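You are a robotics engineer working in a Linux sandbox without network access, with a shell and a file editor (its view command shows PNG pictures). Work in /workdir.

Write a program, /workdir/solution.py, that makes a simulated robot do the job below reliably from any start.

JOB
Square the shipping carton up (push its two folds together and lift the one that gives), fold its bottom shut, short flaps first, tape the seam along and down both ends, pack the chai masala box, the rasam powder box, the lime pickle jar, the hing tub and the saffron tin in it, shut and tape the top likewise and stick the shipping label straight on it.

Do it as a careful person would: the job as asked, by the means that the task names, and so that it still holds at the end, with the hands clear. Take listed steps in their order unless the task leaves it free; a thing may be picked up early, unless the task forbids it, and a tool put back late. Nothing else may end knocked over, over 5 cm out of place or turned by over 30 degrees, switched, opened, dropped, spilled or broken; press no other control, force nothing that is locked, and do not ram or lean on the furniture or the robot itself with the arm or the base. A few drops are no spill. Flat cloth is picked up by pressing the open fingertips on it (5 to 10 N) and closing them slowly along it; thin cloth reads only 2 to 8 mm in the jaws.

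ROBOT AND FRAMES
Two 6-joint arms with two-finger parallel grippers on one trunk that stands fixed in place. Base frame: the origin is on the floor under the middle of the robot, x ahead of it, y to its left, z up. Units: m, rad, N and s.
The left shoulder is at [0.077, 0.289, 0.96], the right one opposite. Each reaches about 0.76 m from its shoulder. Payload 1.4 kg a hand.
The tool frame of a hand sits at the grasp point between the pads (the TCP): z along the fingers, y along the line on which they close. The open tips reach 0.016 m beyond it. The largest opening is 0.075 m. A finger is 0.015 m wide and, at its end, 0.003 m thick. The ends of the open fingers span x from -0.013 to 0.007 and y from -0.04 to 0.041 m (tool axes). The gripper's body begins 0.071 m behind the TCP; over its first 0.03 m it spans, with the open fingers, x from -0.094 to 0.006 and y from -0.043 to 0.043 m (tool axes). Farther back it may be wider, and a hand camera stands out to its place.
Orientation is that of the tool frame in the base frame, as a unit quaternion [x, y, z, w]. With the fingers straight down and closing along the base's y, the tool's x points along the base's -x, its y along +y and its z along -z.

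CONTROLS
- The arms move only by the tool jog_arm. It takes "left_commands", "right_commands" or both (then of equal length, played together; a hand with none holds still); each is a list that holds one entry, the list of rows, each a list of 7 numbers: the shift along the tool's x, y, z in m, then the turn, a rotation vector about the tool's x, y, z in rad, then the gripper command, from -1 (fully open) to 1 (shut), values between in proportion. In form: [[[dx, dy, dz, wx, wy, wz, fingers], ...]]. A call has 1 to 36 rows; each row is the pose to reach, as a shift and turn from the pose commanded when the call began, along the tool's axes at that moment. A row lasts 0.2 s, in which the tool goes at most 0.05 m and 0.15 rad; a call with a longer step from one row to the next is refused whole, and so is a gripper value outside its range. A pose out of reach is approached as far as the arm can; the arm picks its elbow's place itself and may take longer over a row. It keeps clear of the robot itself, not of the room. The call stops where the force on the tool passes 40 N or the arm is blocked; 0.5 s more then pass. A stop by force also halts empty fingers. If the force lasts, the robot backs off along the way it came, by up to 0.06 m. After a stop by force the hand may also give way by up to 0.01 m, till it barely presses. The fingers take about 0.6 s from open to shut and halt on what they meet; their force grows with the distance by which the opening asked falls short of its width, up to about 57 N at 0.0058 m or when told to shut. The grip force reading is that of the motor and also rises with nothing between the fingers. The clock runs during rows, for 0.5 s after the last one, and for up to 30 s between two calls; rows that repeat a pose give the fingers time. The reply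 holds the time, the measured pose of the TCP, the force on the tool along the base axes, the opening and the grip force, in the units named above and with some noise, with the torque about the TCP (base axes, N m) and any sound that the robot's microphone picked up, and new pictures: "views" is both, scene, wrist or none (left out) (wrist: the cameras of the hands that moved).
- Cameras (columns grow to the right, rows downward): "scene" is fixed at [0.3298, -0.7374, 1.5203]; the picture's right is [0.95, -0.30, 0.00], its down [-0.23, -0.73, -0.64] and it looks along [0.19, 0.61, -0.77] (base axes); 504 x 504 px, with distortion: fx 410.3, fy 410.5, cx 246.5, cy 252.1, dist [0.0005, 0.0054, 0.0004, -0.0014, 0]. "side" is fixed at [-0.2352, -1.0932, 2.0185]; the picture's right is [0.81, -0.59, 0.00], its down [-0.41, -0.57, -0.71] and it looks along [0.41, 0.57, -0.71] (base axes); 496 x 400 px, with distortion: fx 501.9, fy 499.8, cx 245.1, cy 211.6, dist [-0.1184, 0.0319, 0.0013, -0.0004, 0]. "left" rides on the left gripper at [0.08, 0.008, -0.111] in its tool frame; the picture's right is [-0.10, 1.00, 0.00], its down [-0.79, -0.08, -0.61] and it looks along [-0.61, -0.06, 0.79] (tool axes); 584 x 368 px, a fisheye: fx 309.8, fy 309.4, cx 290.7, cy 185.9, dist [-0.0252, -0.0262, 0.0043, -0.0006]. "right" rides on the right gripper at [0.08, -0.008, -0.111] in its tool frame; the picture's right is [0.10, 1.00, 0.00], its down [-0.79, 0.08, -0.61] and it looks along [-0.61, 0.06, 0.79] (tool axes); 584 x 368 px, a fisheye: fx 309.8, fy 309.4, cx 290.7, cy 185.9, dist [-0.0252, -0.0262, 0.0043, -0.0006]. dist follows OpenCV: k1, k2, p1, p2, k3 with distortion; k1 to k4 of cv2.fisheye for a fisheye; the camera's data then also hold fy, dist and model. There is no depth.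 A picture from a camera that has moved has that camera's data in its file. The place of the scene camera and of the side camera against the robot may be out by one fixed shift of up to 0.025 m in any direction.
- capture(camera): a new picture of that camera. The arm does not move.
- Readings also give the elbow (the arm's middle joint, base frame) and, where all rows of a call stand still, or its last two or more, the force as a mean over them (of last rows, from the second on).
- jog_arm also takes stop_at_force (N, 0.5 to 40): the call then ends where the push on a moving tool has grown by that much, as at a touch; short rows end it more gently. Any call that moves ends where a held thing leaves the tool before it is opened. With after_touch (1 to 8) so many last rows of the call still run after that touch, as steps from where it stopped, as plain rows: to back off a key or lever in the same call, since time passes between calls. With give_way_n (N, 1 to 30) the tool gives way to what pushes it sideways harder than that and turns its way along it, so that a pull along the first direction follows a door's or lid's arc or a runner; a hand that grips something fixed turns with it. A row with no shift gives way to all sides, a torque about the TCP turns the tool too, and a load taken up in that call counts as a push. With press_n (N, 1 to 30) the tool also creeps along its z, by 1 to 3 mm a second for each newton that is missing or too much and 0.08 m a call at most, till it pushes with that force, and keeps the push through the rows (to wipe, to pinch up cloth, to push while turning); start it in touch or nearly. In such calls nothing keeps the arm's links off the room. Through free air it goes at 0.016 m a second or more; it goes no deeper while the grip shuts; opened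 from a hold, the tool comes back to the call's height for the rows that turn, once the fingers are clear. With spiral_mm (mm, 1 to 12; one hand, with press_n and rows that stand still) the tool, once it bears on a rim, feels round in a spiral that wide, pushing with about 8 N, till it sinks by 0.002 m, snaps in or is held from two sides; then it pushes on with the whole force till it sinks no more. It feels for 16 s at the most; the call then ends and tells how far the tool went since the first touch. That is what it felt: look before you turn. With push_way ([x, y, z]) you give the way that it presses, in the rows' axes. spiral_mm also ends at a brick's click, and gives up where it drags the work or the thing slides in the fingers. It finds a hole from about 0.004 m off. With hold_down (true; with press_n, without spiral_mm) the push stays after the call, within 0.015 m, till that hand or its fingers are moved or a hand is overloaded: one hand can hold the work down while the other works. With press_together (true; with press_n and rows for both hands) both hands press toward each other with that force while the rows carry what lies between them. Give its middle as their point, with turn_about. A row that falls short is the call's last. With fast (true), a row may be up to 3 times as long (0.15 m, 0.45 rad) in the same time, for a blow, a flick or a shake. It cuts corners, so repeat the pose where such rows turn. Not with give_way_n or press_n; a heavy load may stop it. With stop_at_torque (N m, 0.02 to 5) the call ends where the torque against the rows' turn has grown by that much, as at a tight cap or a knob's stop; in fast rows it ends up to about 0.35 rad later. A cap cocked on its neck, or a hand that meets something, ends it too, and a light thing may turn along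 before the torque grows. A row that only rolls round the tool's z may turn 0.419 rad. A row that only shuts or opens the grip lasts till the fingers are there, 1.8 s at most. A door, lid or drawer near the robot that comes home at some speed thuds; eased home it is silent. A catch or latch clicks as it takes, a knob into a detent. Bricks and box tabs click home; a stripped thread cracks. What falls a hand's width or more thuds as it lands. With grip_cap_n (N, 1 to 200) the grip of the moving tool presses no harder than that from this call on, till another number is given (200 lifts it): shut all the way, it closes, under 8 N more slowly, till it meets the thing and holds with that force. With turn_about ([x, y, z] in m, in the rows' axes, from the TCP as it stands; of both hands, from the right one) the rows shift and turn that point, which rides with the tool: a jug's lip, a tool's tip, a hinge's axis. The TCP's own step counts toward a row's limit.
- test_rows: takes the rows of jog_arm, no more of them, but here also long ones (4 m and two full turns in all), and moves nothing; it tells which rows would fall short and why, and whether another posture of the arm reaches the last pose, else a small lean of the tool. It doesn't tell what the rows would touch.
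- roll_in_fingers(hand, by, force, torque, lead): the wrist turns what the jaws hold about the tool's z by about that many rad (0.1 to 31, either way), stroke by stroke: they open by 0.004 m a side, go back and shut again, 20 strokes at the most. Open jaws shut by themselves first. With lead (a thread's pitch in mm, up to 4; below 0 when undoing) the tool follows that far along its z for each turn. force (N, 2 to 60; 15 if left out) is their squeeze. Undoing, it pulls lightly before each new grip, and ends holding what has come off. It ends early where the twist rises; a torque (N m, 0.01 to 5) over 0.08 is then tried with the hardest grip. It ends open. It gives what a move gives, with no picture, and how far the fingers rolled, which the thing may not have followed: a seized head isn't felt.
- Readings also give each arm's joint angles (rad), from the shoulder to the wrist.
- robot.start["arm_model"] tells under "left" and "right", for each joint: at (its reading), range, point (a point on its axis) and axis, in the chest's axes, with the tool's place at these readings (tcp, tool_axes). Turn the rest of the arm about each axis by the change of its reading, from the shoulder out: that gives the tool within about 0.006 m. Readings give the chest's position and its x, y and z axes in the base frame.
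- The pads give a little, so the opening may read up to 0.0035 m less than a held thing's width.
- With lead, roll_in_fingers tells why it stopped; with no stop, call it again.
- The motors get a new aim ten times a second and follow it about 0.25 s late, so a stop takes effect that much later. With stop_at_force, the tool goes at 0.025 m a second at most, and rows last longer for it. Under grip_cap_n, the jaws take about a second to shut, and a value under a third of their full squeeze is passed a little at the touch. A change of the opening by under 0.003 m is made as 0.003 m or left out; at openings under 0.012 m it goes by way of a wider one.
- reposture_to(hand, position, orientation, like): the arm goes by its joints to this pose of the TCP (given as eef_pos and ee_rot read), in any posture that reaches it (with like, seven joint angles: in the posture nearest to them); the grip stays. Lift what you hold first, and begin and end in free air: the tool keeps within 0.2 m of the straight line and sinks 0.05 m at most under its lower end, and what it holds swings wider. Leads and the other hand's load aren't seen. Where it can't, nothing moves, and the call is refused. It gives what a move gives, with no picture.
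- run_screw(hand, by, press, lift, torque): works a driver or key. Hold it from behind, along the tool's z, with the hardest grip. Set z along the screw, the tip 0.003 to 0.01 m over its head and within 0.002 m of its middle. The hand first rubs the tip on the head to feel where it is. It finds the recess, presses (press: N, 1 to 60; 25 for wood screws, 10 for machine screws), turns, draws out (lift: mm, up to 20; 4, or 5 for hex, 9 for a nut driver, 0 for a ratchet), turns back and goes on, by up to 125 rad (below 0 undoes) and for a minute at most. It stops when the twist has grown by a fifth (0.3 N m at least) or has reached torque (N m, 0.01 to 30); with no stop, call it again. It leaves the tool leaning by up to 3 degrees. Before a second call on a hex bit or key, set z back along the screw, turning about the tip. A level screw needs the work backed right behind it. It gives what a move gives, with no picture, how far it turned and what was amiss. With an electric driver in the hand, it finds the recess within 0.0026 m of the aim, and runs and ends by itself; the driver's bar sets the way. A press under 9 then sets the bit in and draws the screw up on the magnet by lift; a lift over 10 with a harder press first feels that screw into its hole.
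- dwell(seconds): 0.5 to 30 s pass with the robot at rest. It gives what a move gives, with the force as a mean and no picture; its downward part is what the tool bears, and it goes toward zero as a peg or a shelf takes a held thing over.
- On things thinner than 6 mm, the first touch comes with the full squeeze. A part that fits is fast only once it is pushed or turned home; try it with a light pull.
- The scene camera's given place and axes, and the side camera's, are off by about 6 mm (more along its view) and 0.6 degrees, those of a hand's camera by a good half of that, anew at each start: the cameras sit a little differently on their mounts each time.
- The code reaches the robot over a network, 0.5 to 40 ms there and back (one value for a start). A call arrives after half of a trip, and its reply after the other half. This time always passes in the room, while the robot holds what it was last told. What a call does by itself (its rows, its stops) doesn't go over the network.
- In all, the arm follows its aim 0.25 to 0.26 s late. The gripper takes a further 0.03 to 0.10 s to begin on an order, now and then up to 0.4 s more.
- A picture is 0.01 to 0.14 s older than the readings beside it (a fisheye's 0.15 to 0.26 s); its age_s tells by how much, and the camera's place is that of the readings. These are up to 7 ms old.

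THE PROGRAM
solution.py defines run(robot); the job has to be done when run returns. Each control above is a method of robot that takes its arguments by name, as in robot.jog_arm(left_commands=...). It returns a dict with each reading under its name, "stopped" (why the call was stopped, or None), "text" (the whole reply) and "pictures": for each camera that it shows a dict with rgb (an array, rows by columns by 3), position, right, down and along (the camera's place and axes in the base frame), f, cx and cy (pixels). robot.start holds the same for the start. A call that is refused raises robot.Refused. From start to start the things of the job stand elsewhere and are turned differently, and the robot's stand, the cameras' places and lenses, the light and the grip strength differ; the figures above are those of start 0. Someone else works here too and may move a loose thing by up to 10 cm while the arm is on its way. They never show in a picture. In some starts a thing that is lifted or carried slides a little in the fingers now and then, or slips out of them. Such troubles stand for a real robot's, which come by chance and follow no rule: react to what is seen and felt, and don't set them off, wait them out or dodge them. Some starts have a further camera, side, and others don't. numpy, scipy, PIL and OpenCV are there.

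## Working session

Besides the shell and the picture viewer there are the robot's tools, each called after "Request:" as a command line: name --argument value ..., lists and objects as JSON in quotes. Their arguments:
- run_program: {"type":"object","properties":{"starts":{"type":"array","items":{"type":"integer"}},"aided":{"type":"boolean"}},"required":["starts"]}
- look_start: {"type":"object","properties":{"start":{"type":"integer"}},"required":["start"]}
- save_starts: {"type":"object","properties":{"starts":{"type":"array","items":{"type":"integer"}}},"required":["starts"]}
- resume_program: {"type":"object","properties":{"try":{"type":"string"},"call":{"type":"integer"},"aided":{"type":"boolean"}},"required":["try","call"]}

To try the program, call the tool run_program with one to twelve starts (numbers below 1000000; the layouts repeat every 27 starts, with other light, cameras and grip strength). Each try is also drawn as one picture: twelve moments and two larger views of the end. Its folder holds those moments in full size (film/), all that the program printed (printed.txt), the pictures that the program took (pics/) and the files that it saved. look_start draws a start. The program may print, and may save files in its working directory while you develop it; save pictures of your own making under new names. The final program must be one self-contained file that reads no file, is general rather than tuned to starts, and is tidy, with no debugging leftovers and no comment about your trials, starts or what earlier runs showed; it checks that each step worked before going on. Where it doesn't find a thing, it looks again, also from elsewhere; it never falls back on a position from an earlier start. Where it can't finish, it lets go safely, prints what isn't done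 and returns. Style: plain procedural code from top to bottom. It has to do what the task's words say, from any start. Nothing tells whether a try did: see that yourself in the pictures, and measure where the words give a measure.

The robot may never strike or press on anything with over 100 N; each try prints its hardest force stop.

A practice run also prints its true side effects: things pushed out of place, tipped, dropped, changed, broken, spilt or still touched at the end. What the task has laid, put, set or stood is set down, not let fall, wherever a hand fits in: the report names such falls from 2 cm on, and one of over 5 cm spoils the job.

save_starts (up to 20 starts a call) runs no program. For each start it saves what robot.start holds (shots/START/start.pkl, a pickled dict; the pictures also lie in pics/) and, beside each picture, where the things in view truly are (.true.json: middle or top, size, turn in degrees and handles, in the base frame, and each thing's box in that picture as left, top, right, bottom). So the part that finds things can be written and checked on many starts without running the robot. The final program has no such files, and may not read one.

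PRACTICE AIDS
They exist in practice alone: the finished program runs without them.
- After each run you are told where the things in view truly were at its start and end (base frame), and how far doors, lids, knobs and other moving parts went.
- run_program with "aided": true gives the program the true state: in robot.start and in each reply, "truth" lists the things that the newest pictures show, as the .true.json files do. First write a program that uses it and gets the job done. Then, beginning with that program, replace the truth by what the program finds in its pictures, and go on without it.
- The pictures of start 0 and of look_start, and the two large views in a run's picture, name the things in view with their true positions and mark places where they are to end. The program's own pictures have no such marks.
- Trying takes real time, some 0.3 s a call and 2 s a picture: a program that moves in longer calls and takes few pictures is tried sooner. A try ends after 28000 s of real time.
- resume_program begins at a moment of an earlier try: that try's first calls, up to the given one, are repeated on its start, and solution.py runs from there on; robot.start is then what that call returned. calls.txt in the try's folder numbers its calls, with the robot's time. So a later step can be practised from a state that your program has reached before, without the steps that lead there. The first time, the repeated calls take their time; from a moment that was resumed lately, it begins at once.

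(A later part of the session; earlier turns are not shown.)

```bash
cd /workdir && cat src/erect.py src/fold.py
```

```text
from handling import *

# How far the fingertips reach past an edge on which the hand's body rests.
REST = 0.084


def edge_pose(h, x, half, off, inward, along, gap=0.0, up=0.0, squeeze=0.0):
    """Shut fingertips on the table with their flat side against the left or right edge of the flat carton at x."""
    A, s = rot(Z, x[2]), SIDE[h]
    up += math.sin(deg(along)) * (0.005 if along > 0 else -0.011)
    R = A @ rot(Y, -deg(along)) @ lean(-90 * s, inward, -90 * s)
    return (*tip(placed(x, V(off, s * (half + 0.003 + gap), up)), R), 1.0, -s * squeeze * A @ Y)


def drag_plan(x, goal):
    """A way to slide the flat carton toward a goal between two fingertips: by its folds, or by its ends while it lies crosswise.

    Returns the poses as a function of the share of the way, and where the carton then lies."""
    quarter = math.copysign(math.pi / 2, x[2]) if abs(x[2]) > deg(55) else 0.0
    half, start, end = 0.134 if quarter else 0.205, V(x[0], x[1], x[2] - quarter), V(*goal, -quarter / 2)
    leans = [V(inward, along) for inward in (12, 2, 22, -10) for along in (10, 20, 0, 30, -10, 40, -20, -30)]

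    def ease(h, k, off, angles):
        return merit(h, [edge_pose(h, start + (end - start) * k, half, off, *angles, gap) for gap in (0, 0.02)], ('table', 'carton'), GOODS, 0.0)
    best = (-1, None, None)
    for off in (0, -0.05, 0.05, -0.1, 0.1):
        ends = {h: [max(leans, key=lambda a: ease(h, k, off, a)) for k in (0, 1)] for h in HANDS}
        worst = min(ease(h, k, off, a + (b - a) * k) for h, (a, b) in ends.items() for k in (0, 0.25, 0.5, 0.75, 1))
        if worst > best[0] + 0.003:
            best = (worst, off, ends)
    worst, off, ends = best
    log('   drag', x.round(3), round(worst, 3), off, ends)  # dev

    def poses(k, **kw):
        return {h: edge_pose(h, start + (end - start) * k, half, off, *(a + (b - a) * k), **kw) for h, (a, b) in ends.items()}
    return poses, end + V(0, 0, quarter)


def flat_outline(x):
    return placed(x, [(a, b, 0.02) for a in np.linspace(-0.136, 0.136, 9) for b in np.linspace(-0.205, 0.205, 13)])


def room_for(poses, points):
    """Balls that cover the left arm in some poses, and some points."""
    return np.vstack([np.column_stack([points, np.full(len(points), 0.015)])] + [np.column_stack(balls('left', reach('left', *e[:2]), 0.0)) for e in poses])


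def clear_away(zone):
    """Sets aside the goods that are in or near some balls, or in those that were cleared before."""
    G.needed = np.vstack([G.needed, zone])
    for _ in range(8):
        near = [name for name in GOODS if in_the_way(G.at[name], GOODS[name][2], 0.008)]
        if not near:
            return
        log('   in the way', near)  # dev
        if not any(park(name) for name in near + sorted(GOODS.keys() - near, key=lambda name: G.at[name][1])):
            break
    raise Trouble('the goods could not be cleared away')


def make_good(poses):
    """Two hands that slide a thing between them fall short of their poses; aims farther till they are there."""
    more = dict.fromkeys(HANDS, 0.0)
    across = unit(poses['left'][0] - poses['right'][0])
    for _ in range(3):
        short = {h: (poses[h][0] + poses[h][1] @ G.point[h] - fingertip(h)) * (1, 1, 0) for h in HANDS}
        apart = across * (across @ (short['left'] - short['right'])) / 2
        short = {h: short[h] - SIDE[h] * apart for h in HANDS}
        log('   short of', *((short[h] * 1000).round() for h in HANDS))  # dev
        if max(map(np.linalg.norm, short.values())) < 0.006:
            return
        more = {h: np.clip(more[h] + short[h], -0.03, 0.03) for h in HANDS}
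        together([{h: (poses[h][0] + more[h], *poses[h][1:]) for h in HANDS}] * 2, step=0.008)


def align(x):
    """Slides the flat carton to where it is opened; returns its place."""
    for attempt in range(6):
        recheck(GOODS)
        x[2] = (x[2] + math.pi) % (2 * math.pi) - math.pi
        if np.abs(x[:2] - G.bench).max() < 0.015 + 0.003 * attempt and abs(x[2]) < deg(4 + attempt):
            return x
        poses, end = drag_plan(x, G.bench)
        clear_away(room_for([poses(k, gap=gap)['left'] for k, gap in ((0, 0.02), (0, 0), (0.5, 0), (1, 0))], np.vstack([flat_outline(x + (end - x) * k) for k in (0.25, 0.5, 1)])))
        travel(poses(0, gap=0.02, up=0.03), grip=1.0)
        up = 0.003 - 0.001 * attempt
        together([poses(0, gap=0.014, up=0.012)], step=0.012)
        together([poses(0, gap=0.012, up=up)], step=0.003)
        settle(*HANDS)
        together([poses(0, up=up, squeeze=squeeze) for squeeze in (0, 2, 4)], step=0.006)
        together([poses(k, up=up, squeeze=4) for k in (0.5, 1, 1)], step=0.012, turn=0.06)
        make_good(poses(1, up=up, squeeze=4))
        together([poses(1, up=up), poses(1, gap=0.012, up=0.005), poses(1, gap=0.015, up=0.04)], step=0.012)
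        G.blocks['carton'] = block((*end[:2], TABLE + 0.007), end[2], (0.272, 0.41, 0.014))
        x = see_flat(end)
    raise Trouble('the flat carton could not be slid into place')


def fold_poses(x, along):
    """Poses of both hands on the folds of the carton at x as a function of the walls' angle.

    The right fingertips reach past their fold; at REST the hand's body bears on the top."""
    A = rot(Z, x[2])

    def poses(angle, squeeze=0.0, down=0.0, press=0.0, past=0.003, gap=0.0, up=0.0):
        left, right = V(0, 0.205, 0.004), V(0, 0.205 - LONG - WIDE * math.cos(deg(angle)), 0.004 + WIDE * math.sin(deg(angle)))
        push, share = A @ unit(right - left) * squeeze, np.interp(angle, (55, 90), (0, 1))
        tilt = max(8, angle - 100)
        L, R = A @ rot(Y, -deg(along + (30 - along) * share)) @ lean(-90, 15 + 18 * share, -90), A @ rot(Y, -deg(5)) @ lean(90, -tilt, 90)
        past = min(past, REST - 0.021 * math.tan(deg(tilt)))
        return {'left': (*tip(placed(x, left + V(0, 0.003 + gap, up - 0.004)), L), 1.0, push - Z * down),
                'right': (placed(x, right + V(0, -gap, up)) - R @ V(0, 0.002 + min(past / 4, 0.02), 0.016 - past), R, 1.0, -push - Z * press)}
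    return poses


def opening(x):
    """The left hand's lean along the fold that suits it best for opening the carton at x, and the room that the opening needs."""
    def some(along):
        return [fold_poses(x, along)(angle, gap=0.015)['left'] for angle in (0, 70, 90)]
    along = max((12, 18, 24, 30, 36), key=lambda along: merit('left', some(along)[:1], ('table', 'carton'), GOODS, 0.0))
    leaning = placed(x, [(a, 0.2 + up, up) for a in np.linspace(-0.136, 0.136, 9) for up in (0.03, 0.06, 0.09)])
    return along, room_for(some(along), np.vstack([flat_outline(x), leaning]))


def crack(poses, force):
    """Pushes the two folds together and lifts the right one; returns whether it gave, else the carton is laid down again."""
    def apart():
        return np.linalg.norm(fingertip('left') - fingertip('right'))
    travel(poses(0, gap=0.015, up=0.04), grip=1.0)
    together([poses(0, gap=0.012, up=0.008)], step=0.012)
    settle(*HANDS)
    together([poses(0, gap=0.01)], step=0.002)
    together([poses(0, 0, 3, gap=0.008)] + [poses(0, squeeze, 5) for squeeze in (0, 3, 5, 8, 8)], step=0.005)
    steps = [poses(0, squeeze, 6) for squeeze in (8, *np.linspace(10, force, 8), *np.linspace(force, 14, 4))]
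    for s in steps:
        s['right'] = (s['right'][0] + Z * 0.034, *s['right'][1:3], s['right'][3] - Z)
    together(steps, step=0.006)
    log('   crack', force, round(apart(), 3), *((fingertip(h)[2] - TABLE).round(3) for h in HANDS))  # dev
    if apart() > 0.37 and fingertip('right')[2] > TABLE + 0.02:
        steps = [poses(*e) for e in ((20, 12, 5), (30, 11, 5), (45, 9, 4, 0, 0.006), (60, 6, 4, 0, 0.01))]
        together(steps, step=0.012)
        log('   60', round(apart(), 3))  # dev
        if apart() < 0.388:
            return True
        together(steps[-2::-1] + [poses(3, 8, 5), poses(0)], step=0.012)
    together([poses(0, gap=0.01, up=0.03), poses(0, gap=0.015, up=0.06)])
    return False


def bend_open(x, along):
    """Raises the walls; then the right hand alone bends them well past square, since they spring back."""
    x = x + np.clip(lag('left')[1], -0.02, 0.02) * Y
    poses = fold_poses(x, along)
    together([poses(*e) for e in ((75, 4, 4, 0, 0.014), (90, 3, 3, 0, 0.018), (94, 3, 3, 0, 0.02))], step=0.012)
    log('   94', *((lag(h) * 1000).round() for h in HANDS))  # dev
    together([poses(97, 2, 2, 2, REST)] + [poses(99, 2, 2, 7, REST)] * 3, step=0.012)
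    log('   99', *((lag(h) * 1000).round() for h in HANDS))  # dev
    go({'left': [poses(99)['left'], poses(99, gap=0.008, up=0.04)['left']]}, step=0.015)
    note_lying(V(*placed(x, V(0, 0.095, 0))[:2], x[2], 0))
    travel({'left': LOOKOUT['left']}, grip=-1.0)
    go({'right': [poses(angle, 1, 0, press, REST)['right'] for angle, press in ((110, 6), (120, 5), (130, 5), (137, 6), (137, 8), (137, 8))]}, step=0.012)
    log('   138', (lag('right') * 1000).round())  # dev
    go({'right': [poses(angle, 0, 0, press, REST)['right'] for angle, press in ((130, 3), (115, 2), (100, 1), (85, 0))]}, step=0.015)
    go({'right': [poses(85, past=REST, gap=0.03, up=0.02)['right'], poses(85, gap=0.06, up=0.02)['right']]}, step=0.02)


def note_lying(x):
    G.lying = x
    G.blocks['carton'] = block((*x[:2], TABLE + WIDE / 2 * math.cos(x[3])), x[2], (0.272, LONG - WIDE * math.sin(x[3]), WIDE * math.cos(x[3]) + 0.004))


def square_up():
    """Opens the flat carton to a tube that lies on a long wall."""
    x = see_flat(G.flat)
    for attempt in range(4):
        x = align(x)
        along, zone = opening(x)
        clear_away(zone)
        if crack(fold_poses(x, along), 29 + 2 * attempt):
            bend_open(x, along)
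        guess = V(*placed(x, V(0, 0.075, 0))[:2], x[2], deg(-12))
        note_lying(guess)
        seen, sure = see_lying(guess)
        note_lying(seen)
        if sure > 0.9 and deg(-35) < seen[3] < deg(20):
            return
        x = see_flat(x)
    raise Trouble('the carton would not open')


def pinched(h):
    """Whether a hand's shut fingers hold card or paper."""
    return G.r[h + '_width'] > 0.0012 or G.r[h + '_grasp_force'] > 1.12 * G.empty[h]


def raise_poses(x, goal):
    """The right hand's poses for standing the lying carton on its top flaps: it takes the upper bottom flap and draws the far edge toward a goal."""
    pivot, high = placed(x[:3], V(0.133, WIDE / 2 * math.sin(x[3]), 0.005)), WIDE * math.cos(x[3]) - 0.002

    def at(k, tilt, wrist, bend=None, lower=0.0, off=0.0, grip=1.0):
        A = rot(Z, x[2] * (1 - k))
        hinge = pivot + (goal - pivot) * k + A @ rot(Y, deg(tilt)) @ V(-0.183, 0, high) - Z * lower
        B, F = A @ rot(Y, deg(90 - wrist)), A @ rot(Y, deg(90 - wrist if bend is None else bend))
        return tip(hinge - F @ X * FLAP + (B @ V(0.028, 0, off) if grip > 0.65 else (B + F) @ X * 0.014), B @ rot(Z, deg(-10)) @ lean(0, 90, -90), grip)
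    p, R, _ = at(0, 0, 55, 0, 0, 0.012)
    reach = [(p - rot(Z, x[2]) @ X * 0.06, R, -1.0), (p, R, -1.0)]
    pinch = [(*at(0, 0, 55, 21, 0, 0.01)[:2], 0.2), at(0, 0, 55, grip=0.7)] + [at(0, 0, 55)] * 3
    drag = [at(k, tilt, 55 - 10 * k, None, 0.004 * k) for k, tilt in ((0.1, 4), (0.3, 12), (0.5, 21), (0.75, 32), (1, 42))]
    over = [at(1, tilt, 45 - 17 * (tilt - 42) / 48, tilt + 2, 0.008, 0, grip) for tilt, grip in ((48, 0.6), (55, 0.4), (62, 0.2), (70, 0), (80, -0.2), (88, -0.4))]
    p, R, _ = over[-1]
    return reach, pinch, drag, over + [(p + V(-0.01, 0, 0.025), R, -0.8), (p + V(-0.03, 0, 0.05), R, -0.8)]


def stand_up():
    """Stands the lying carton up, bottom flaps on top."""
    for _ in range(3):
        goal = V(max(0.335, G.table[0] + 0.012), G.work[1] - 0.055, TABLE)
        reach, pinch, drag, over = raise_poses(G.lying, goal)
        travel({'right': reach[0]}, grip=-1.0)
        go({'right': reach[1:]}, step=0.02)
        if not go({'right': pinch}, step=0.008):
            go({'right': pinch[-3:]}, step=0.008)
        log('   pinch', G.r['right_width'], G.r['right_grasp_force'])  # dev
        if pinched('right'):
            go({'right': drag}, step=0.015)
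            go({'right': over}, step=0.012)
            set_box(c=V(goal[0] + 0.135, goal[1] + 0.03), psi=0.0, skew=deg(-20), legs=True, left=0, right=0, far=-5, near=0)
            see_box(*HANDS, free=('skew',))
            if G.box.sure > 0.9:
                return
            for name in panels(G.box.c, 0, 0, G.box.flaps, True):
                del G.blocks[name]
        else:
            go({'right': reach[::-1]}, step=0.02)
        x, sure = see_lying(G.lying)
        note_lying(x)
        if sure < 0.85:
            break
    raise Trouble('the carton could not be stood up')
from erect import *

# The edge of the hand's body that is farthest from the fingers' axis, in the tool's frame.
BAR = V(-0.104, 0, -0.063)


def spot(box, v, u, z):
    """A point by the middle of a carton's rim: v across, u along it to the left, z up."""
    return box[0] + rot(Z, box[1]) @ V(v, u, z)


def flap_pose(box, name, tilt, off, bend, ahead=0.0, grip=1.0, down=0.0, skew=0.0, deep=0.055):
    """Fingers astride an upper flap, off from its middle toward the hand; the flap is bent inward, and the hand by some degrees more."""
    hinge, n, _ = sides(*box, skew)[name]
    axis = np.cross(n, Z)
    way = axis * np.sign(axis @ rot(Z, box[1]) @ (X if name in HANDS else -Y))
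    R = rot(axis, deg(bend + ahead)) @ lean(math.degrees(math.atan2(way[1], way[0])), tilt)
    return (*tip(hinge - way * off + rot(axis, deg(bend)) @ Z * deep, R), grip, -Z * down)


def pinch_flap(h, name, tilt, off, ahead=0.0, wide=-0.6, free=()):
    """Takes an upper flap between the fingers; returns the carton's place."""
    for _ in range(3):
        box, bend = (G.box.c, G.box.psi), G.box.flaps[name]

        def at(share, grip, **kw):
            return flap_pose(box, name, tilt, off, bend, ahead * share, grip, skew=G.box.skew, **kw)
        travel({h: at(1, wide, deep=0.115)}, grip=wide)
        go({h: [at(1, wide), at(0.7, 0.2), at(0.3, 0.7), at(0, 1.0), at(0, 1.0)]}, step=0.012, turn=0.08)
        if G.r[h + '_grasp_force'] < 30:
            fingers(h, 0.7)
            fingers(h, 1.0)
        log('   pinch', name, G.r[h + '_width'], G.r[h + '_grasp_force'], (lag(h) * 1000).round())  # dev
        if pinched(h) and G.r[h + '_width'] < 0.006:
            return box
        go({h: [at(0, wide), at(1, wide, deep=0.115)]}, step=0.015)
        see_box(h, free=(*free, name))
    raise Trouble(f'the {name} flap could not be taken')


def crease_short():
    """Bends the short flaps of the loose tube one by one; held down by them, it is pulled square and to its place."""
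    for name, ahead, tilt in (('right', 0, 28), ('left', 15, 30)):
        c, _ = pinch_flap('right', name, tilt, 0.0, ahead, -1.0, ('skew',))
        box, skew = (V(*G.work, c[2]), 0.0), G.box.skew

        def at(bend, ahead, share, **kw):
            return flap_pose(box, name, tilt, 0.0, bend, ahead, skew=skew * share, **kw)
        go({'right': [at(0, 0, 1, down=-1), at(0, 0, 1, down=3), at(5, 10, 0.8, down=5), at(20, 14, 0.4, down=6), at(35, 14, 0, down=6), at(45, 14, 0, down=6),
                      at(25, 0, 0, down=1), at(22, 0, 0, grip=0.0), at(22, 0, 0, grip=0.0, deep=0.125)]}, step=0.01, turn=0.08)
        set_box(c=box[0], psi=0.0, skew=0.0, **{name: 25})
        see_box(*HANDS, free=('skew', name))


def straighten():
    """Bends short flaps that lean into the open carton back upright."""
    for name, ahead in (('right', 0), ('left', 15)):
        for more in (0, 8):
            bend = G.box.flaps[name]
            if bend > 12:
                box = pinch_flap('right', name, 30, 0.0, ahead, -1.0)

                def at(bend, **kw):
                    return flap_pose(box, name, 30, 0.0, bend, **kw)
                go({'right': [at(bend, down=3), at(0, down=5), at(-0.8 * bend - more, down=5), at(0, down=1), at(0, grip=0.0), at(0, grip=0.0, deep=0.125)]}, step=0.01, turn=0.08)
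                set_box(**{name: 0})
                see_box(*HANDS, free=HANDS)


def short_pose(h, box, bend, torque=0.0, gap=0.0):
    """Shut fingertips that push a short flap inward."""
    A, s, a = rot(Z, box[1]), SIDE[h], deg(bend)
    n, up = V(0, s * math.cos(a), math.sin(a)), V(0, -s * math.sin(a), math.cos(a))
    R = A @ (lean(-90, 52) @ rot(X, deg(-8)) if h == 'left' else rot(Y, deg(-4)) @ lean(90, 42, 180))
    return (*tip(spot(box, *(V(0.007, s * LONG / 2, -CARD) + up * 0.057 + n * (0.006 + gap))), R), 1.0, -A @ n * torque / 0.057)


def bar_pose(box, up, u, v, tilt, down=0.0, back=2):
    """The right hand upside down, so that the edge of its body bears on flaps like a bar; at a tilt of 41 the fingertips are as low."""
    R = rot(Z, box[1]) @ rot(Y, deg(-back)) @ lean(90, tilt, 180)
    return spot(box, v, u, up) - R @ BAR, R, 1.0, -Z * down


def fold_short():
    """Folds both short flaps at once; in the end the right hand lies across them."""
    box, first = (G.box.c, G.box.psi), min(G.box.flaps[h] for h in HANDS)

    def at(*a, **kw):
        return {h: short_pose(h, box, *a, **kw) for h in HANDS}

    def bar(up, u, down=0.0):
        return bar_pose(box, up, u, -0.022, 42, down, 5)
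    torque = 0.25 if first < 15 else 0.15
    travel(at(first, gap=0.04), grip=1.0)
    together([at(first), at(first + 7, torque * 0.6), at(first + 17, torque), at(first + 30, torque), *(at(bend, 0.16) for bend in (60, 75, 90, 100) if bend > first + 30)], step=0.012)
    log('   short', *((lag(h) * 1000).round() for h in HANDS))  # dev
    go({'right': [at(80, 0.05)['right'], at(60)['right'], at(45, gap=0.02)['right'], bar(0.085, -0.19), bar(0.072, -0.08)]}, step=0.02)
    G.point['right'] = BAR
    settle('right')
    go({'right': [bar(0.047, -0.077), bar(0.025, -0.069, 1.5), bar(0.005, -0.064, 2.5), bar(-0.007, -0.063, 3)]}, step=0.008)
    log('   bar', (lag('right') * 1000).round())  # dev
    G.point['right'] = (BAR + Z * 0.016) / 2
    together([{'left': e['left'], 'right': bar(-0.007, -0.063, down)} for e, down in ((at(92, 0.1), 3.5), (at(80), 4.5), (at(60, gap=0.02), 4.5))], step=0.012)
    log('   bridge', (lag('right') * 1000).round())  # dev
    set_box(left=90, right=90)
    see_box('left')


def hold_pose(box, up, down=0.0, v=0.0):
    """The left hand's open fingertips, one on each long flap."""
    return (*tip(spot(box, v, 0.085, up), rot(Z, box[1]) @ lean(-90, 54)), -1.0, -Z * down)


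def leave_flap():
    p, R = aim('left')
    go({'left': [(p, R, 0.65, 0 * Z), (p, R), (p, R), (p + rot(Z, G.box.psi) @ V(0, 0.06, 0.012), R)]}, step=0.012)


def fold_far():
    """Bends the far flap over the short ones, which it then keeps down, and lets the right hand press it flat."""
    held = box = pinch_flap('left', 'far', 70, 0.09)

    def far(bend, ahead, down):
        return flap_pose(held, 'far', 70, 0.09, bend, ahead, down=down)

    def bar(up, v, down=0.0):
        return bar_pose(box, up, -0.085, v, 54, down)
    go({'left': [far(0, 0, 4), far(5, 6, 6), far(20, 8, 6), far(40, 5, 5)]}, step=0.01, turn=0.08)
    log('   far 40', (lag('left') * 1000).round())  # dev
    go({'right': [bar_pose(box, 0.03, -0.063, -0.022, 42, 0, 5), bar_pose(box, 0.085, -0.075, -0.022, 46, 0, 5)]}, step=0.012)
    G.point['right'] = BAR
    go({'left': [far(55, 2, 4), far(64, 0, 4)], 'right': [bar(0.085, 0), bar(0.07, 0.05)]}, step=0.01, turn=0.08)
    set_box(far=64)
    box = see_box(close=('right',))
    go({'right': [bar(0.055, 0.061)]}, step=0.012)
    settle('right')
    go({'right': [bar(0.035, 0.061, 1), bar(0.028, 0.06, 3)]}, step=0.012)
    leave_flap()
    go({'right': [bar(0.012, 0.057, 5), bar(0.002, 0.056, 7), bar(0.002, 0.056, 10), bar(0.002, 0.056, 13)]}, step=0.008)
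    log('   far shut', (lag('right') * 1000).round())  # dev
    set_box(far=90)
    see_box('left', close=('right',))


def fold_near():
    """Creases the near flap and sweeps it flat; in the end the left hand holds both long flaps down."""
    box = pinch_flap('left', 'near', 78, 0.09)

    def near(bend, ahead, down):
        return flap_pose(box, 'near', 78, 0.09, bend, ahead, down=down)

    def sweeping(bend, down):
        return hold_pose(box, 0.003 + 0.055 * math.cos(deg(bend)), down, 0.055 * math.sin(deg(bend)) - 0.05)
    go({'left': [near(5, 6, 3), near(20, 8, 4), near(50, 5, 4), near(64, 0, 4), near(40, 0, 0)]}, step=0.01, turn=0.08)
    leave_flap()
    set_box(near=35)
    travel({'left': hold_pose(box, 0.11, 0, -0.042)}, grip=-1.0)
    go({'left': [sweeping(*e) for e in ((10, 0), (30, 0), (45, 1), (60, 2), (75, 3), (90, 4), (90, 8), (90, 12))]}, step=0.01)
    log('   held', (lag('left') * 1000).round())  # dev
    p, R = aim('right')
    go({'right': [(p, R, 1.0, -Z * 5), (p + Z * 0.01, R, 1.0, 0 * Z), (p + Z * 0.08, R)]}, step=0.012)
    unload('right')
    set_box(near=90)
    see_box('right')
    if lag('left')[2] > 0.008:
        raise Trouble('the long flaps are not down')
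```

```bash
cd /workdir && cat src/seal.py src/harness.py tools/sub.py
```

```text
from fold import *


# The tape sticks only near the seam; these shifts across it are tried in turn.
SEARCH = V(0, 0.011, -0.011, 0.022, -0.022)
# How far the roller goes down the end walls, and the places along the seam at which the tape is looked for.
LEG, TRACK = 0.04, np.r_[-0.158, -0.146, -0.134, np.linspace(-0.11, 0.11, 19), 0.134, 0.146, 0.158]


def roller_pose(box, u, z, pitch, along=0.0, down=0.0, v=0.0):
    """The right hand's pose with the gun's roller over the seam, nose down by some degrees, and its push."""
    A = rot(Z, box[1])
    R = A @ rot(X, deg(pitch)) @ np.column_stack([-Y, Z, -X])
    return spot(box, v, u, z) + R @ (G.grasp[0] - ROLLER), R @ G.grasp[1], 1.0, A @ V(0, along, -down)


def roller_at(box):
    """Where the roller is by the arm's readings: across, along and above the carton."""
    return (fingertip('right') - box[0]) @ rot(Z, box[1])


def rips(ways, **kw):
    """Moves the hands slowly; returns whether tape was heard to come off the roll."""
    G.heard = ''
    go(ways, **{'step': 0.008, 'turn': 0.08, **kw})
    return 'rip' in G.heard


def tack():
    """Tapes the right half of the seam while the left hand holds the long flaps down."""
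    box = (G.box.c, G.box.psi)
    for v in SEARCH:
        def at(u, z, *push):
            return roller_pose(box, u, z, 85, *push, v=v)
        travel({'right': at(-0.1, 0.05)}, pace=0.08)
        settle('right')
        G.spy.gun('tack')  # dev
        stuck = rips({'right': [at(-0.1, 0.016), at(-0.1, 0.014, 0, 5), at(-0.1, 0.014, 0, 10), at(-0.1, 0.014, 0, 10), at(-0.085, 0.014, 2, 10)]})
        G.spy.gun('tack pressed')  # dev
        stuck = stuck and rips({'right': [at(-0.01, 0.014, 2, 10)]})
        u = -0.01 if stuck else -0.085
        go({'right': [at(u, 0.014, 0, 4), at(u, 0.02), at(u - 0.01, 0.06), at(-0.1, 0.09), at(-0.17, 0.06)]}, step=0.02)
        if stuck:
            go({'left': [hold_pose(box, 0.002, 5), hold_pose(box, 0.004), hold_pose(box, 0.06)]}, step=0.015)
            see_box('left', free=('far', 'near'))
            if min(G.box.flaps['far'], G.box.flaps['near']) < 70:
                raise Trouble('the tape did not hold the flaps')
            set_box(far=90, near=90)
            return True
    raise Trouble('the tape would not stick')


def end_pose(box, v=0.0, gap=0.0, push=0.0, up=0.0):
    """The left hand's shut fingertips on the left end wall."""
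    A = rot(Z, box[1])
    return (*tip(spot(box, v, LONG / 2 + 0.005 + gap, up - 0.032), A @ lean(-90, 45, -90)), 1.0, -A @ Y * push)


def gun_clamp(box, off, gap=0.0, push=0.0, up=0.0):
    """The shut carton between the left fingertips and the gun's roller, which are off its middle so as to turn it."""
    return {'left': end_pose(box, off, gap, push, up), 'right': roller_pose(box, -0.134 - gap, up - 0.04, 85, push, v=-off)}


def finger_clamp(box, off, gap=0.0, push=0.0, up=0.0):
    """The open carton between both hands' fingertips."""
    return {h: clamp_pose(h, spot(box, SIDE[h] * off, 0, up - 0.045), box[1], 85, gap, push) for h in HANDS}


def taping_turn(x):
    """The carton's turn at which the gun reaches both its ends, by how far out it stands."""
    return deg(46 + 200 * (x - 0.43))


def slide_box(clamp, turn=lambda x: 0.0):
    """Slides the carton to the work place and turns it."""
    for attempt in range(4):
        c, psi, goal = G.box.c, G.box.psi, turn(G.work[0])
        if np.abs(c[:2] - G.work).max() < 0.015 + 0.008 * attempt * (2 - G.box.legs) and abs(psi - turn(c[0])) < deg(4 + attempt):
            return
        off = -0.008 * np.sign(goal - psi) * (abs(goal - psi) > deg(8))

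        def at(k, *a):
            return clamp((c + (V(*G.work, c[2]) - c) * k, psi + (goal - psi) * k), off, *a)
        travel(at(0, 0.03), grip=1.0, pace=0.08)
        together([at(0), at(0, 0, 2), at(0, 0, 3.5)], step=0.008)
        together([at(k, 0, 3.5) for k in (0.2, 0.4, 0.6, 0.8, 1, 1)], step=0.012, turn=0.07)
        make_good(at(1, 0, 3.5))
        together([at(1), at(1, 0.025), at(1, 0.03, 0, 0.05)], step=0.015)
        set_box(c=G.work, psi=goal)
        see_box(*(h for h in HANDS if not G.load[h]))


def sight_gun(box):
    """Holds the gun over the carton and measures how it sits in the hand."""
    travel({'right': roller_pose(box, -0.02, 0.04, 68)}, pace=0.08)
    travel({'left': LOOKOUT['left']}, grip=1.0, hold=2)
    settle('right')
    cams = [dict(cam, arms=cam['arms'][:18]) for cam in map(snap, ('left', *G.watchers))]
    p, R = pose('right')
    A = R @ G.grasp[1].T

    def gun(x):
        return p + A @ (x[:3] - G.grasp[0]), A @ turned(V(x[3], x[4], 0))

    def shape(x):
        at, B = gun(x)
        return {kind: [at + lump @ B.T] for kind, lump in (('tape red / drab paper', ROLL), ('red / drab paper tape', HUB), ('red / drab paper', HANDLE))}
    x, pure, full = match(cams, shape, np.zeros(5), (0.005, 0.005, 0.005, 0.02, 0.04), 0.03)
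    G.spy.gun('before sight')  # dev
    log('   sighted', (x[:3] * 1000).round(), np.degrees(x[3:]).round(1), pure, full)  # dev
    if pure > 0.85 and full > 0.3:
        at, B = gun(x - V(0.003, -0.002, 0, 0, 0))
        carry_gun((B.T @ (p - at), B.T @ R))
    G.spy.gun('sighted')  # dev
    go({'right': [roller_pose(box, -0.1, 0.06, 70), roller_pose(box, -0.17, 0.05, 76)]}, step=0.025)


def brace_pose(box, gap=0.0, down=0.0, along=0.0):
    """The left hand astride the far edge, with one pad on the top."""
    R = rot(Z, box[1]) @ lean(-135, 42, -90)
    p = spot(box, 0.058, 0.02, 0.002 + gap) - R @ V(0, -0.0375, 0.016)
    return p, R, -1.0, lasting('left', p, R, rot(Z, box[1]) @ V(0, along, -down))


def roll_wall(box, s, start, end, pitch, guess):
    """Rolls over the left (1) or right (-1) end wall, farther to the side each time till the tape sticks. Returns where across it did, or None."""
    for side in guess + SEARCH:
        def at(u, z, push, trim=np.zeros(3)):
            return {'right': roller_pose(box, s * u, z + trim[2], pitch, -s * push, v=side + trim[0]), 'left': brace_pose(box, 0, 18, s * push * 0.35)}
        together([at(0.143, start, 0)], step=0.012)
        settle('right', tol=0.004)
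        G.heard, trim = '', np.zeros(3)
        together([at(0.134, start, push) for push in (1, 3.5, 6)], step=0.006)
        for z in (start, end):
            together([at(0.134, z, 8, trim)] * 2, step=0.006)
            G.spy.gun('leg')  # dev
            off = V(side, 0, z) - roller_at(box) * (1, 0, 1)
            if np.abs(off).max() > 0.004:
                trim = np.clip(trim + off, -0.012, 0.012)
                together([at(0.134, z, 8, trim)] * 2, step=0.004)
                G.spy.gun('leg trimmed')  # dev
        firm = s * roller_at(box)[1] > 0.105
        together([at(0.134, end, 4, trim), at(0.136, end, 0), at(0.144, end, 0)], step=0.008)
        if not firm:
            break
        if 'rip' in G.heard:
            return side
    return None


def roll_top(box, side):
    """Takes the tape over the right edge, along the seam and over the left edge.

    Returns how much higher than expected the roller ran, or None if the tape did not come off the roll all the way."""
    def at(*a, trim=0.0):
        return roller_pose(box, *a, v=side + trim)
    go({'right': [at(-0.142, 0.033, 76)]}, step=0.012)
    settle('right', tol=0.004)
    go({'right': [at(-0.106, 0.033, 75), at(-0.103, 0.014, 74), at(-0.103, 0.014, 74, 0, 5), at(-0.103, 0.014, 74, 0, 9)]}, step=0.008)
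    trim, rise = -0.005, 0.0
    for u, pitch in ((-0.03, 68), (0.04, 57), (0.116, 42)):
        G.spy.gun('top')  # dev
        v, _, z = roller_at(box)
        trim, rise = np.clip(trim + 0.7 * (side - v), -0.012, 0.012), np.clip(z - 0.016, -0.004, 0.012)
        if z < 0.002 or not rips({'right': [at(u, 0.014 + rise, pitch, 1, 9, trim=trim)]}):
            return None
    go({'right': [at(0.116, 0.014 + rise, 42, 0, 4, trim=trim), at(0.118, 0.022 + rise, 40), at(0.147, 0.022 + rise, 40)]}, step=0.008)
    return rise


def strip(shift):
    """One strip of tape up the right end, along the seam and down the left end, while the left hand holds the carton. Returns whether it is down.

    Pressed on the top, the gun yields away from the hand; the roller is aimed that much nearer, and by some shift."""
    box = (G.box.c, G.box.psi)

    def at(*a):
        return roller_pose(box, *a)
    sight_gun(box)
    travel({'left': brace_pose(box, 0.03)}, grip=-1.0)
    settle('left')
    G.point['left'] = V(0, -0.0375, 0.016)
    go({'left': [brace_pose(box, 0.002)] + [brace_pose(box, 0, down) for down in (6, 12, 18, 18)]}, step=0.01)
    travel({'right': at(-0.155, -LEG, 84)}, pace=0.08)
    side = roll_wall(box, -1, -LEG, -0.008, 84, 0.0)
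    rise = None if side is None else roll_top(box, 1.3 * side + shift - (0.008 if G.box.legs else 0.003))
    laid = rise is not None and roll_wall(box, 1, rise - 0.008, rise - LEG, 40, 1.3 * side) is not None
    u = roller_at(box)[1]
    u, pitch = u + 0.012 * np.sign(u), np.interp(u, (-0.14, 0.14), (80, 48))
    go({'right': [(*aim('right'), 1.0, 0 * Z), at(u, max(-0.03, roller_at(box)[2] + 0.01), pitch), at(u, 0.09, max(70, pitch))]}, step=0.015)
    go({'left': [brace_pose(box, 0, 12), brace_pose(box, 0, 6), brace_pose(box), brace_pose(box, 0.04)]}, step=0.02)
    unload('left')
    travel({'left': LOOKOUT['left']})
    go({'right': [at(min(u, 0), 0.07, 70), at(-0.17, 0.06, 70)]}, step=0.025)
    see_box('left')
    log('   laid', laid, ''.join(' +-'[k] for k in tape_seen(np.arange(-0.19, 0.191, 0.01))), ''.join(' +-'[k] for k in tape_seen(TRACK)))  # dev
    return laid and (tape_seen(TRACK) < 0).sum() < 2


def seal():
    """Tapes the seam that is on top; for that the carton is turned so that the gun reaches both ends."""
    def work():
        if tacked:
            leave('left')
            see_box('left')
        fetch_gun()
        if not tacked:
            tacked.append(tack())
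        if not any(laid):
            slide_box(gun_clamp, taping_turn)
            laid.append(strip(shift))
        if any(laid) and G.box.legs:
            slide_box(gun_clamp)
        lay_gun(G.rack)
    tacked, laid = [], []
    for shift in (0.0, 0.006, -0.006, 0.0):
        with_gun(work)
        if any(laid):
            return
    raise Trouble('the tape is not down all along')


def clamp_pose(h, p, psi, turn, gap=0.0, squeeze=0.0):
    """Shut fingertips on an end wall, on an axis through p that the carton can swing round; the hand is turned about that axis."""
    A, s = rot(Z, psi), SIDE[h]
    R = A @ rot(Y, deg(turn - (60 if h == 'left' else 75))) @ lean(-90 * s, *((55 - turn / 8, 0) if h == 'left' else (45, 180)))
    return (*tip(p + A @ Y * s * (0.128 + gap), R), 1.0, -s * squeeze * A @ Y)


def flip():
    """Turns the carton over: held near its open end, it swings round as it is lifted, and is set down on its taped bottom."""
    def at(p, psi, *a):
        return {h: clamp_pose(h, p, psi, *a) for h in HANDS}

    def over(dx, z, *a):
        return at(V(G.work[0] + dx, G.work[1], TABLE + z), 0.0, *a)
    box, G.work = see_box(*HANDS), G.packing
    for across, high in ((-0.026, 0.1), (-0.03, 0.097), (-0.022, 0.102)):
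        p = V(*spot(box, across, 0, 0)[:2], TABLE + high)
        travel(at(p, box[1], 0, 0.026), grip=1.0)
        settle(*HANDS)
        together([at(p, box[1], 0, 0, squeeze) for squeeze in (0, 2, 5, 10, 10)], step=0.008)
        log('   clamp', *(((fingertip(h) - p) * 1000).round() for h in HANDS))  # dev
        together([over(-0.024, 0.14, 0, 0, 10)] + [over(-0.02, 0.175, turn, 0, 10) for turn in (0, 0, 0, 0, 0, 0, 45, 45, 85, 85, 85)], step=0.008)
        together([over(-0.02, 0.14, 85, 0, 10), over(0.01, 0.12, 85, 0, 10), over(0.035, 0.087, 85, 0, 10)], step=0.008)
        together([over(0.035, 0.087, 85, 0, 5), over(0.035, 0.087, 85), over(0.035, 0.1, 85, 0.03)], step=0.008)
        set_box(c=G.work, psi=0.0, skew=0.0, legs=False, **dict.fromkeys(SIDES, 0))
        box = see_box(*HANDS, free=HANDS)
        log('   legs', tape_seen(V(-0.215, -0.205, -0.195, 0.195, 0.205, 0.215)))  # dev
        if G.box.sure > 0.9 and tape_seen(V(-0.215, -0.205, -0.195, 0.195, 0.205, 0.215)).sum() > 0:
            straighten()
            return slide_box(finger_clamp)
    raise Trouble('the carton did not come to stand on its bottom')


import pickle, glob, time, os, traceback
def wrap(a,per=360): return (a+per/2)%per-per/2
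class Spy:
    """Development harness: wraps the robot, logs to log.txt, keeps the truth apart from the program."""
    def __init__(s,robot,n=0):
        s.robot,s.n,s.T,s.seen,s.t,s.watch,s.fr,s.last=robot,n,{},{},0,False,None,''; s.loud=s.pics=False; s.Refused=robot.Refused; s.f=open('log.txt','a'); s.start=s.take(robot.start); s.k=n
    def take(s,r):
        r=dict(r); t=r.pop('truth',None) or []
        for x in (t.get('things',t) if isinstance(t,dict) else t): s.T[x['name']]=x; s.seen[x['name']]=s.n
        s.t=r.get('t',s.t); return r
    def say(s,*a):
        s.f.write(f'[{s.n} {s.t:.0f}s] '+' '.join(f'{x:.4g}' if isinstance(x,float) else str(x) for x in a)+'\n'); s.f.flush()
    def __getattr__(s,name):
        fn=getattr(s.robot,name)
        def call(**kw):
            if s.pics and name=='jog_arm' and 'views' not in kw: kw['views']='scene'
            r=fn(**kw); s.n+=1
            r=s.take(r)
            known=('stops so far','t:','left_','right_','chest','left joints','right joints')
            extra=[l for l in r['text'].split('\n') if l.strip() and not l.startswith(known)] if name!='capture' else []
            if extra or r.get('stopped'): s.say('   >>',' | '.join(extra)[:130],*((r['left_force'],r['right_force']) if r.get('stopped') else ()))
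            if s.watch and name=='jog_arm':
                st=s.state()
                if st!=s.last or s.loud: s.say('     ~',st,*((r['left_force'],r['right_force']) if s.loud else ()))
                s.last=st
            return r
        return call
    def fresh(s,n,age=6): return s.T.get(n) if s.n-s.seen.get(n,-99)<=age else None
    def state(s,age=0):
        C='shipping carton'; out=[f"{n[16:].replace(' flap','').replace(' bottom','B').replace(' top','T').replace(' wall','W')}={t['now']:.0f}" for n,t in sorted(s.T.items()) if 'now' in t and s.fresh(n,age) and ('wall' in n and 'left' in n and abs(t['now']-90)>2.5 or 'flap' in n and abs(t['now'])>2.5 and abs(t['now']-90)>.6)]
        t=s.fresh(C,age)
        return ' '.join(out)+(f" {t['centre']} yaw {t['yaw']:.0f}"+(f" tilt {t['tilt']}" if t['tilt']!=90 else '') if t else '')
    def true_flat(s):
        b,l=s.T['shipping carton back wall'],s.T['shipping carton left wall']
        u=unit((V(*l['centre'])-V(*b['centre']))*V(1,1,0)); c=V(*b['centre'])+u*0.085
        return V(c[0],c[1],math.atan2(u[1],u[0])-math.pi/2)
    def framed(s,flat):
        try: s.fr=(s.true_flat(),V(*flat)); s.say('frame off',((s.fr[1]-s.fr[0])[:2]*1e3).round(),round(wrap(math.degrees(s.fr[1][2]-s.fr[0][2])),1))
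        except KeyError: s.fr=(np.zeros(3),np.zeros(3))
    def to(s,p,yaw=0):
        tf,fl=s.fr; d=deg(wrap(math.degrees(fl[2]-tf[2])))
        return V(*(fl[:2]+(rot(Z,d)@V(p[0]-tf[0],p[1]-tf[1],0))[:2]),p[2] if len(p)>2 else 0),yaw+math.degrees(d)
    def thing(s,name):
        t=s.fresh({'gun':'red tape gun','label':'shipping label'}.get(name,name),12)
        if not t: return
        p,y=s.to(t['centre'],t['yaw']); x=G.at[name]
        s.say('     err',name,((x[:2]-p[:2])*1e3).round(),'' if name in GOODS and GOODS[name][3] else round(wrap(math.degrees(x[2])-y-(90 if name=='label' else 0),360 if name in('gun','label') else 180)),'tilt',t['tilt'])
    def keep(s,kind,cams,**d):
        pickle.dump(dict(d,cams=[slim(c) for c in cams],cast=G.cast,level=G.level,T={k:v for k,v in s.T.items() if s.fresh(k)},fr=s.fr),open(f'd_{kind}_{s.n:03d}.pkl','wb'))
    def true_box(s):
        w={k:s.fresh('shipping carton'+k) for k in (' left wall',' right wall','',' back wall')}; P={k:s.to(t['centre'])[0] for k,t in w.items() if t}
        c=(P[' left wall']+P[' right wall'])/2 if ' left wall' in P and ' right wall' in P else (P['']+P[' back wall'])/2 if '' in P and ' back wall' in P else None
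        t=w[''] or w[' back wall']
        return c,(wrap(s.to(t['centre'],t['yaw'])[1]+90,180) if t and 'yaw' in t else None)
    def box(s,cams,best,free):
        n=best[0]; c,psi=s.true_box() if s.T else (None,None)
        s.say('   box',n['c'][:2].round(3),round(math.degrees(n['psi'])),*(f"{k}={math.degrees(n[k]) if k=='skew' else n[k]:.0f}" for k in free),f'{best[1]:.2f}/{best[2]:.2f}',
              'err',c is not None and ((n['c']-c)[:2]*1e3).round(),psi is not None and round(math.degrees(n['psi'])-psi),'|',s.state(6).split(' [')[0])
        s.keep('box',cams,best=best,free=free)
    def lying(s,cams,x,pure,cover):
        c,_=s.true_box() if s.T else (None,None)
        s.say('   lying',x[:2].round(3),np.degrees(x[2:]).round(),f'{pure:.2f}/{cover:.2f}','err',c is not None and ((x[:2]-c[:2])*1e3).round(),'|',s.state(6)); s.keep('lying',cams,x=x)
    def flat(s,cams,x,pure,cover):
        try: t=s.true_flat(); p,y=s.to(t,math.degrees(t[2])); e=(((x-p)[:2]*1e3).round(),round(wrap(math.degrees(x[2])-y)))
        except KeyError: e=''
        s.say('   flat',x[:2].round(3),round(math.degrees(x[2])),f'{pure:.2f}/{cover:.2f}','err',*e)
    def label(s):
        t=s.fresh('shipping label'); c,psi=s.true_box() if s.T else (None,None)
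        if t and c is not None:
            p,y=s.to(t['centre'],t['yaw']); s.say('     label vuz',((p-c)@rot(Z,deg(psi))*1e3).round(),'turn',round(wrap(y-psi,90),1),'tilt',t['tilt'])
    def gun(s,tag):
        if not s.T: return
        if not s.fresh('red tape gun',0): snap('scene')
        t=s.fresh('red tape gun',0)
        if not t: return
        p,R=pose('right'); Rg=R@G.grasp[1].T; o=p-Rg@G.grasp[0]; A=rot(Z,G.box.psi)
        s.say('     gun',tag,'true-model vuz',(A.T@(s.to(t['centre'])[0]-o)*1e3).round(),'tilt',t['tilt'],round(math.degrees(math.acos(Rg[2,2]))),'roller',(A.T@(fingertip('right')-G.box.c)*1e3).round())
def slim(cam): return {k:v for k,v in cam.items() if k in('p','R','f','c','k','fish','rgb','name','arms')}
def ckpt(name):
    d={k:v for k,v in G.__dict__.items() if k not in('robot','say','spy')}; d['_spy']={k:getattr(G.spy,k) for k in ('n','T','seen','fr')}
    pickle.dump(d,open(f'ck_{name}.pkl','wb')); log('== ckpt',name,'call',G.spy.n,time.strftime('%H:%M:%S'),f'cpu {time.process_time():.0f}')
def devrun(robot,last=99,src=None,first=0,watch=(),pics=(),loud=False,ck=None,exp=None):
    spy=Spy(robot); spy.loud=loud
    if src:
        d=pickle.load(open(glob.glob(f'/workdir/runs/{src}/ck_{ck or first}.pkl')[0],'rb')); spy.__dict__.update(d.pop('_spy')); G.refusals=0; G.__dict__.update(d); G.robot=spy
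    else: begin(spy)
    G.say,G.spy=spy.say,spy
    try:
        if exp: spy.watch=bool(watch); exp()
        for i,(name,step) in enumerate(STEPS):
            if first<=i<=last:
                log('==',i,name); spy.watch=i in watch; spy.pics=i in pics; step(); ckpt(i+1)
    except Trouble as e: log('TROUBLE',e)
    except Exception: log('CRASH',traceback.format_exc())
def state(tag,box=None):
    box=box or (G.box.c,G.box.psi); A=rot(Z,box[1]); c,psi=G.spy.true_box()
    log('  ',tag,*(f"{h[0]} at {((fingertip(h)-box[0])@A*1e3).round()} F {(V(*G.r[h+'_force'])@A).round()}" for h in HANDS),'box',c is not None and ((c-box[0])@A*1e3)[:2].round(),psi is not None and round(psi-math.degrees(box[1]),1),G.spy.T['shipping carton']['tilt'])
def sub(f,a,b,n=1):
    f=f if f[0]=='/' else '/workdir/src/'+f
    s=open(f).read(); assert s.count(a)>=1,(f,a); open(f,'w').write(s.replace(a,b,n))
def cut(f,name,new):
    """replaces the top-level def name by new text"""
    import re
    f='/workdir/src/'+f; s=open(f).read(); m=re.search(r'^def %s\(.*?(?=^\S|\Z)'%name,s,re.S|re.M); assert m,name
    m=re.search(r'^def %s\([^\n]*\n(?:(?:[ \t][^\n]*)?\n)*'%name,s,re.M)
    open(f,'w').write(s[:m.start()]+(new.strip('\n')+'\n\n\n' if new else '')+s[m.end():])
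```

```bash
cd /workdir && for m in black autopep8 yapf pyflakes pylint flake8 pycodestyle ruff; do python3 -c "import $m" 2>/dev/null && echo have $m; done; python3 --version; python3 tools/build.py final; wc solution.py; awk '{n=length($0)} n>120{a++} n>130{b++} n>140{c++} n>160{d++} END{print a,b,c,d}' solution.py; for r in 119 120 121; do for d in runs/${r}_*; do grep -hE "calibrated| slots |   short \[|   bar |bridge|far 40|far shut| held " $d/log.txt | sed 's/^\[[^]]*\] *//' | tr -s ' ' | tr '\n' ';'; echo; done; done
```

```text
Python 3.13.15
  2476  17105 116536 solution.py
169 97 60 10
slots 77.00452;calibrated [ 0.5361 -0.2551 -0.0324] 1.963 [8, 8] {'left': 38.7, 'right': 37.3};short [ 2. -1. 6.] [ 1. -3. 5.];bar [-2. -2. -2.];bridge [-1. -3. -5.];far 40 [-2. -1. -4.];far shut [-2. -1. -7.];held [-15. 0. 1.];short [ 1. -2. 4.] [-1. -0. 3.];bar [-1. -3. -1.];bridge [-1. -3. -4.];far 40 [-2. 1. -6.];far shut [-4. -1. -9.];held [-18. 1. -0.];
slots 118.51111;calibrated [ 0.4818 -0.1958 -0.0006] 1.274 [9, 9] {'left': 39.6, 'right': 39.9};short [ 3. -0. 7.] [ 1. -1. 3.];bar [-1. -2. -1.];bridge [-1. -2. -5.];far 40 [-2. -2. -6.];far shut [-2. 0. -8.];held [-10. -1. 2.];short [ 2. -1. 2.] [1. 4. 7.];bar [-1. 1. 1.];bridge [-1. 0. -3.];far 40 [-3. 2. -6.];far shut [ -4. -1. -10.];held [-12. -1. 1.];
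slots 125.338394;calibrated [ 0.4989 -0.2249 0.3135] 0.9906 [9, 9] {'left': 37.8, 'right': 39.1};>> stopped in row 6 (right hand): the held thing left the tool; the commanded pose is now the measured one [1.0, 0.3, 0.9] [0.4, -0.7, -0.6];short [2. 0. 4.] [ 1. -1. 4.];bar [-0. -2. -1.];bridge [-0. -3. -5.];far 40 [-6. -2. 3.];far shut [-1. -2. -6.];held [-11. 0. 2.];
slots -104.77248;slots 111.440475;calibrated [ 0.5376 -0.131 1.736 ] 0.8063 [8, 8] {'left': 39.2, 'right': 36.0};short [ 2. -0. 5.] [ 2. -2. 5.];bar [-1. -3. -1.];bridge [-1. -3. -6.];far 40 [-3. 0. -3.];far shut [-3. 2. -3.];held [-14. -1. 3.];short [ 2. -0. 4.] [-0. -1. 3.];bar [-2. -3. -2.];bridge [-2. -3. -5.];far 40 [-2. 2. -4.];far shut [-5. -1. -4.];held [-15. -0. 3.];
slots 125.35973;calibrated [ 0.499 -0.225 0.3131] 0.9755 [9, 9] {'left': 37.8, 'right': 39.1};short [ 2. -0. 6.] [ 1. -2. 4.];bar [-2. -1. -0.];bridge [-1. -1. -4.];far 40 [-7. -2. 6.];far shut [-2. -1. -6.];held [-10. -1. 2.];short [2. 1. 5.] [-0. -0. 4.];bar [-2. -1. 1.];bridge [-2. -1. -2.];far 40 [-3. 2. -6.];far shut [-2. -1. -7.];held [-15. 1. 2.];
slots 89.50011;calibrated [ 0.4545 -0.286 0.151 ] 1.087 [9, 8] {'left': 38.7, 'right': 38.6};>> stopped in row 9 (right hand): the held thing left the tool; the commanded pose is now the measured one [0.2, 0.3, 0.3] [-0.1, 0.7, 0.7];>> stopped in row 6 (right hand): the held thing left the tool; the commanded pose is now the measured one [-0.3, -0.6, 1.0] [0.0, 0.8, -1.0];short [2. 0. 7.] [ 2. -2. 5.];bar [-0. -0. 0.];bridge [-0. -1. -3.];far 40 [-4. -2. -5.];far shut [-1. -1. -6.];held [-14. -0. 1.];short [3. 0. 4.] [ 0. -1. 5.];bar [ 0. -1. 0.];bridge [-0. -1. -3.];far 40 [-2. 1. -4.];far shut [-3. -1. -8.];held [-15. -1. 1.];
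slots 108.70262;calibrated [ 0.4669 -0.2346 0.1603] 1.093 [9, 8] {'left': 45.7, 'right': 45.3};short [-0. 1. 3.] [ 1. -3. 4.];bar [-1. -2. -1.];bridge [-1. -2. -5.];far 40 [-4. -1. -6.];far shut [-2. -1. -4.];held [-16. 1. -1.];>> heard: snap, thud | stopped in row 24 (right hand): the held thing left the tool; the commanded pose is now the measured one [0.2, -1.4, 0.2] [-1.4, -0.3, -0.2];short [ 1. -0. 4.] [-1. -0. 4.];bar [-2. -2. -1.];bridge [-2. -2. -4.];far 40 [-5. -0. -3.];far shut [-4. -2. -7.];held [-18. 1. -2.];
slots 101.58171;calibrated [ 0.5196 -0.26 0.1934] 0.8598 [9, 9] {'left': 38.5, 'right': 38.9};short [2. 1. 4.] [ 1. -1. 4.];bar [-1. 1. 1.];bridge [-1. 1. -3.];far 40 [-4. -1. -4.];far shut [-2. 1. -4.];held [-20. -2. 2.];short [2. 1. 6.] [0. 1. 4.];bar [-1. -1. -1.];bridge [-1. -1. -4.];far 40 [-2. 1. -4.];far shut [-4. -1. -5.];held [-17. -2. 1.];
slots 115.2593;calibrated [ 0.5329 -0.2017 0.079 ] 0.9061 [9, 9] {'left': 40.5, 'right': 39.9};>> stopped in row 6 (right hand): the held thing left the tool; the commanded pose is now the measured one [1.3, -1.1, 1.2] [-0.2, 0.4, 0.3];short [2. 0. 6.] [ 2. -1. 5.];bar [-2. -1. -3.];bridge [-2. -1. -5.];far 40 [-2. -2. -4.];far shut [-4. -2. -4.];held [-13. 1. 2.];short [4. 1. 4.] [-2. 1. 4.];bar [-1. -2. -1.];bridge [-1. -2. -3.];far 40 [-2. 2. -6.];far shut [-2. -1. -5.];held [-16. 1. 2.];
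slots 101.17381;calibrated [ 0.4948 -0.168 -0.2206] 0.9488 [9, 9] {'left': 45.3, 'right': 45.7};>> stopped in row 6 (right hand): the held thing left the tool; the commanded pose is now the measured one [0.2, -0.2, -0.6] [0.2, 0.7, -1.0];short [ 4. -0. 6.] [ 1. -2. 2.];bar [-1. -1. -2.];bridge [-1. -1. -5.];far 40 [-4. -2. -4.];far shut [-4. -1. -6.];held [-20. -1. 2.];short [3. 1. 5.] [-1. 1. 4.];bar [-1. -2. -1.];bridge [-1. -2. -4.];far 40 [-3. 0. -6.];far shut [-3. -3. -8.];held [-21. -0. 2.];
slots 112.9433;calibrated [ 0.4411 -0.2016 0.3592] 1.344 [9, 9] {'left': 35.4, 'right': 36.3};short [1. 2. 4.] [ 2. -4. 6.];bar [-1. -2. -2.];bridge [-1. -2. -4.];far 40 [-5. -1. -4.];far shut [-5. 0. -1.];held [-20. 1. 0.];short [1. 1. 5.] [ 2. -1. 5.];bar [-2. -1. -3.];bridge [-2. -1. -4.];far 40 [-6. -0. -4.];far shut [-5. 0. -2.];held [-19. -2. -1.];
slots 78.95628;calibrated [ 0.5096 -0.2337 -0.4261] 0.738 [9, 9] {'left': 38.5, 'right': 43.6};short [4. 2. 6.] [ 1. -1. 4.];bar [-2. -1. 0.];bridge [-2. -1. -5.];far 40 [-1. -1. -5.];far shut [-5. 1. -8.];held [-18. -4. 3.];short [3. 1. 5.] [-1. -3. 3.];bar [-1. 0. -0.];bridge [-1. -0. -3.];far 40 [-2. 1. -6.];far shut [ -3. -1. -10.];held [-18. -1. 3.];
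```

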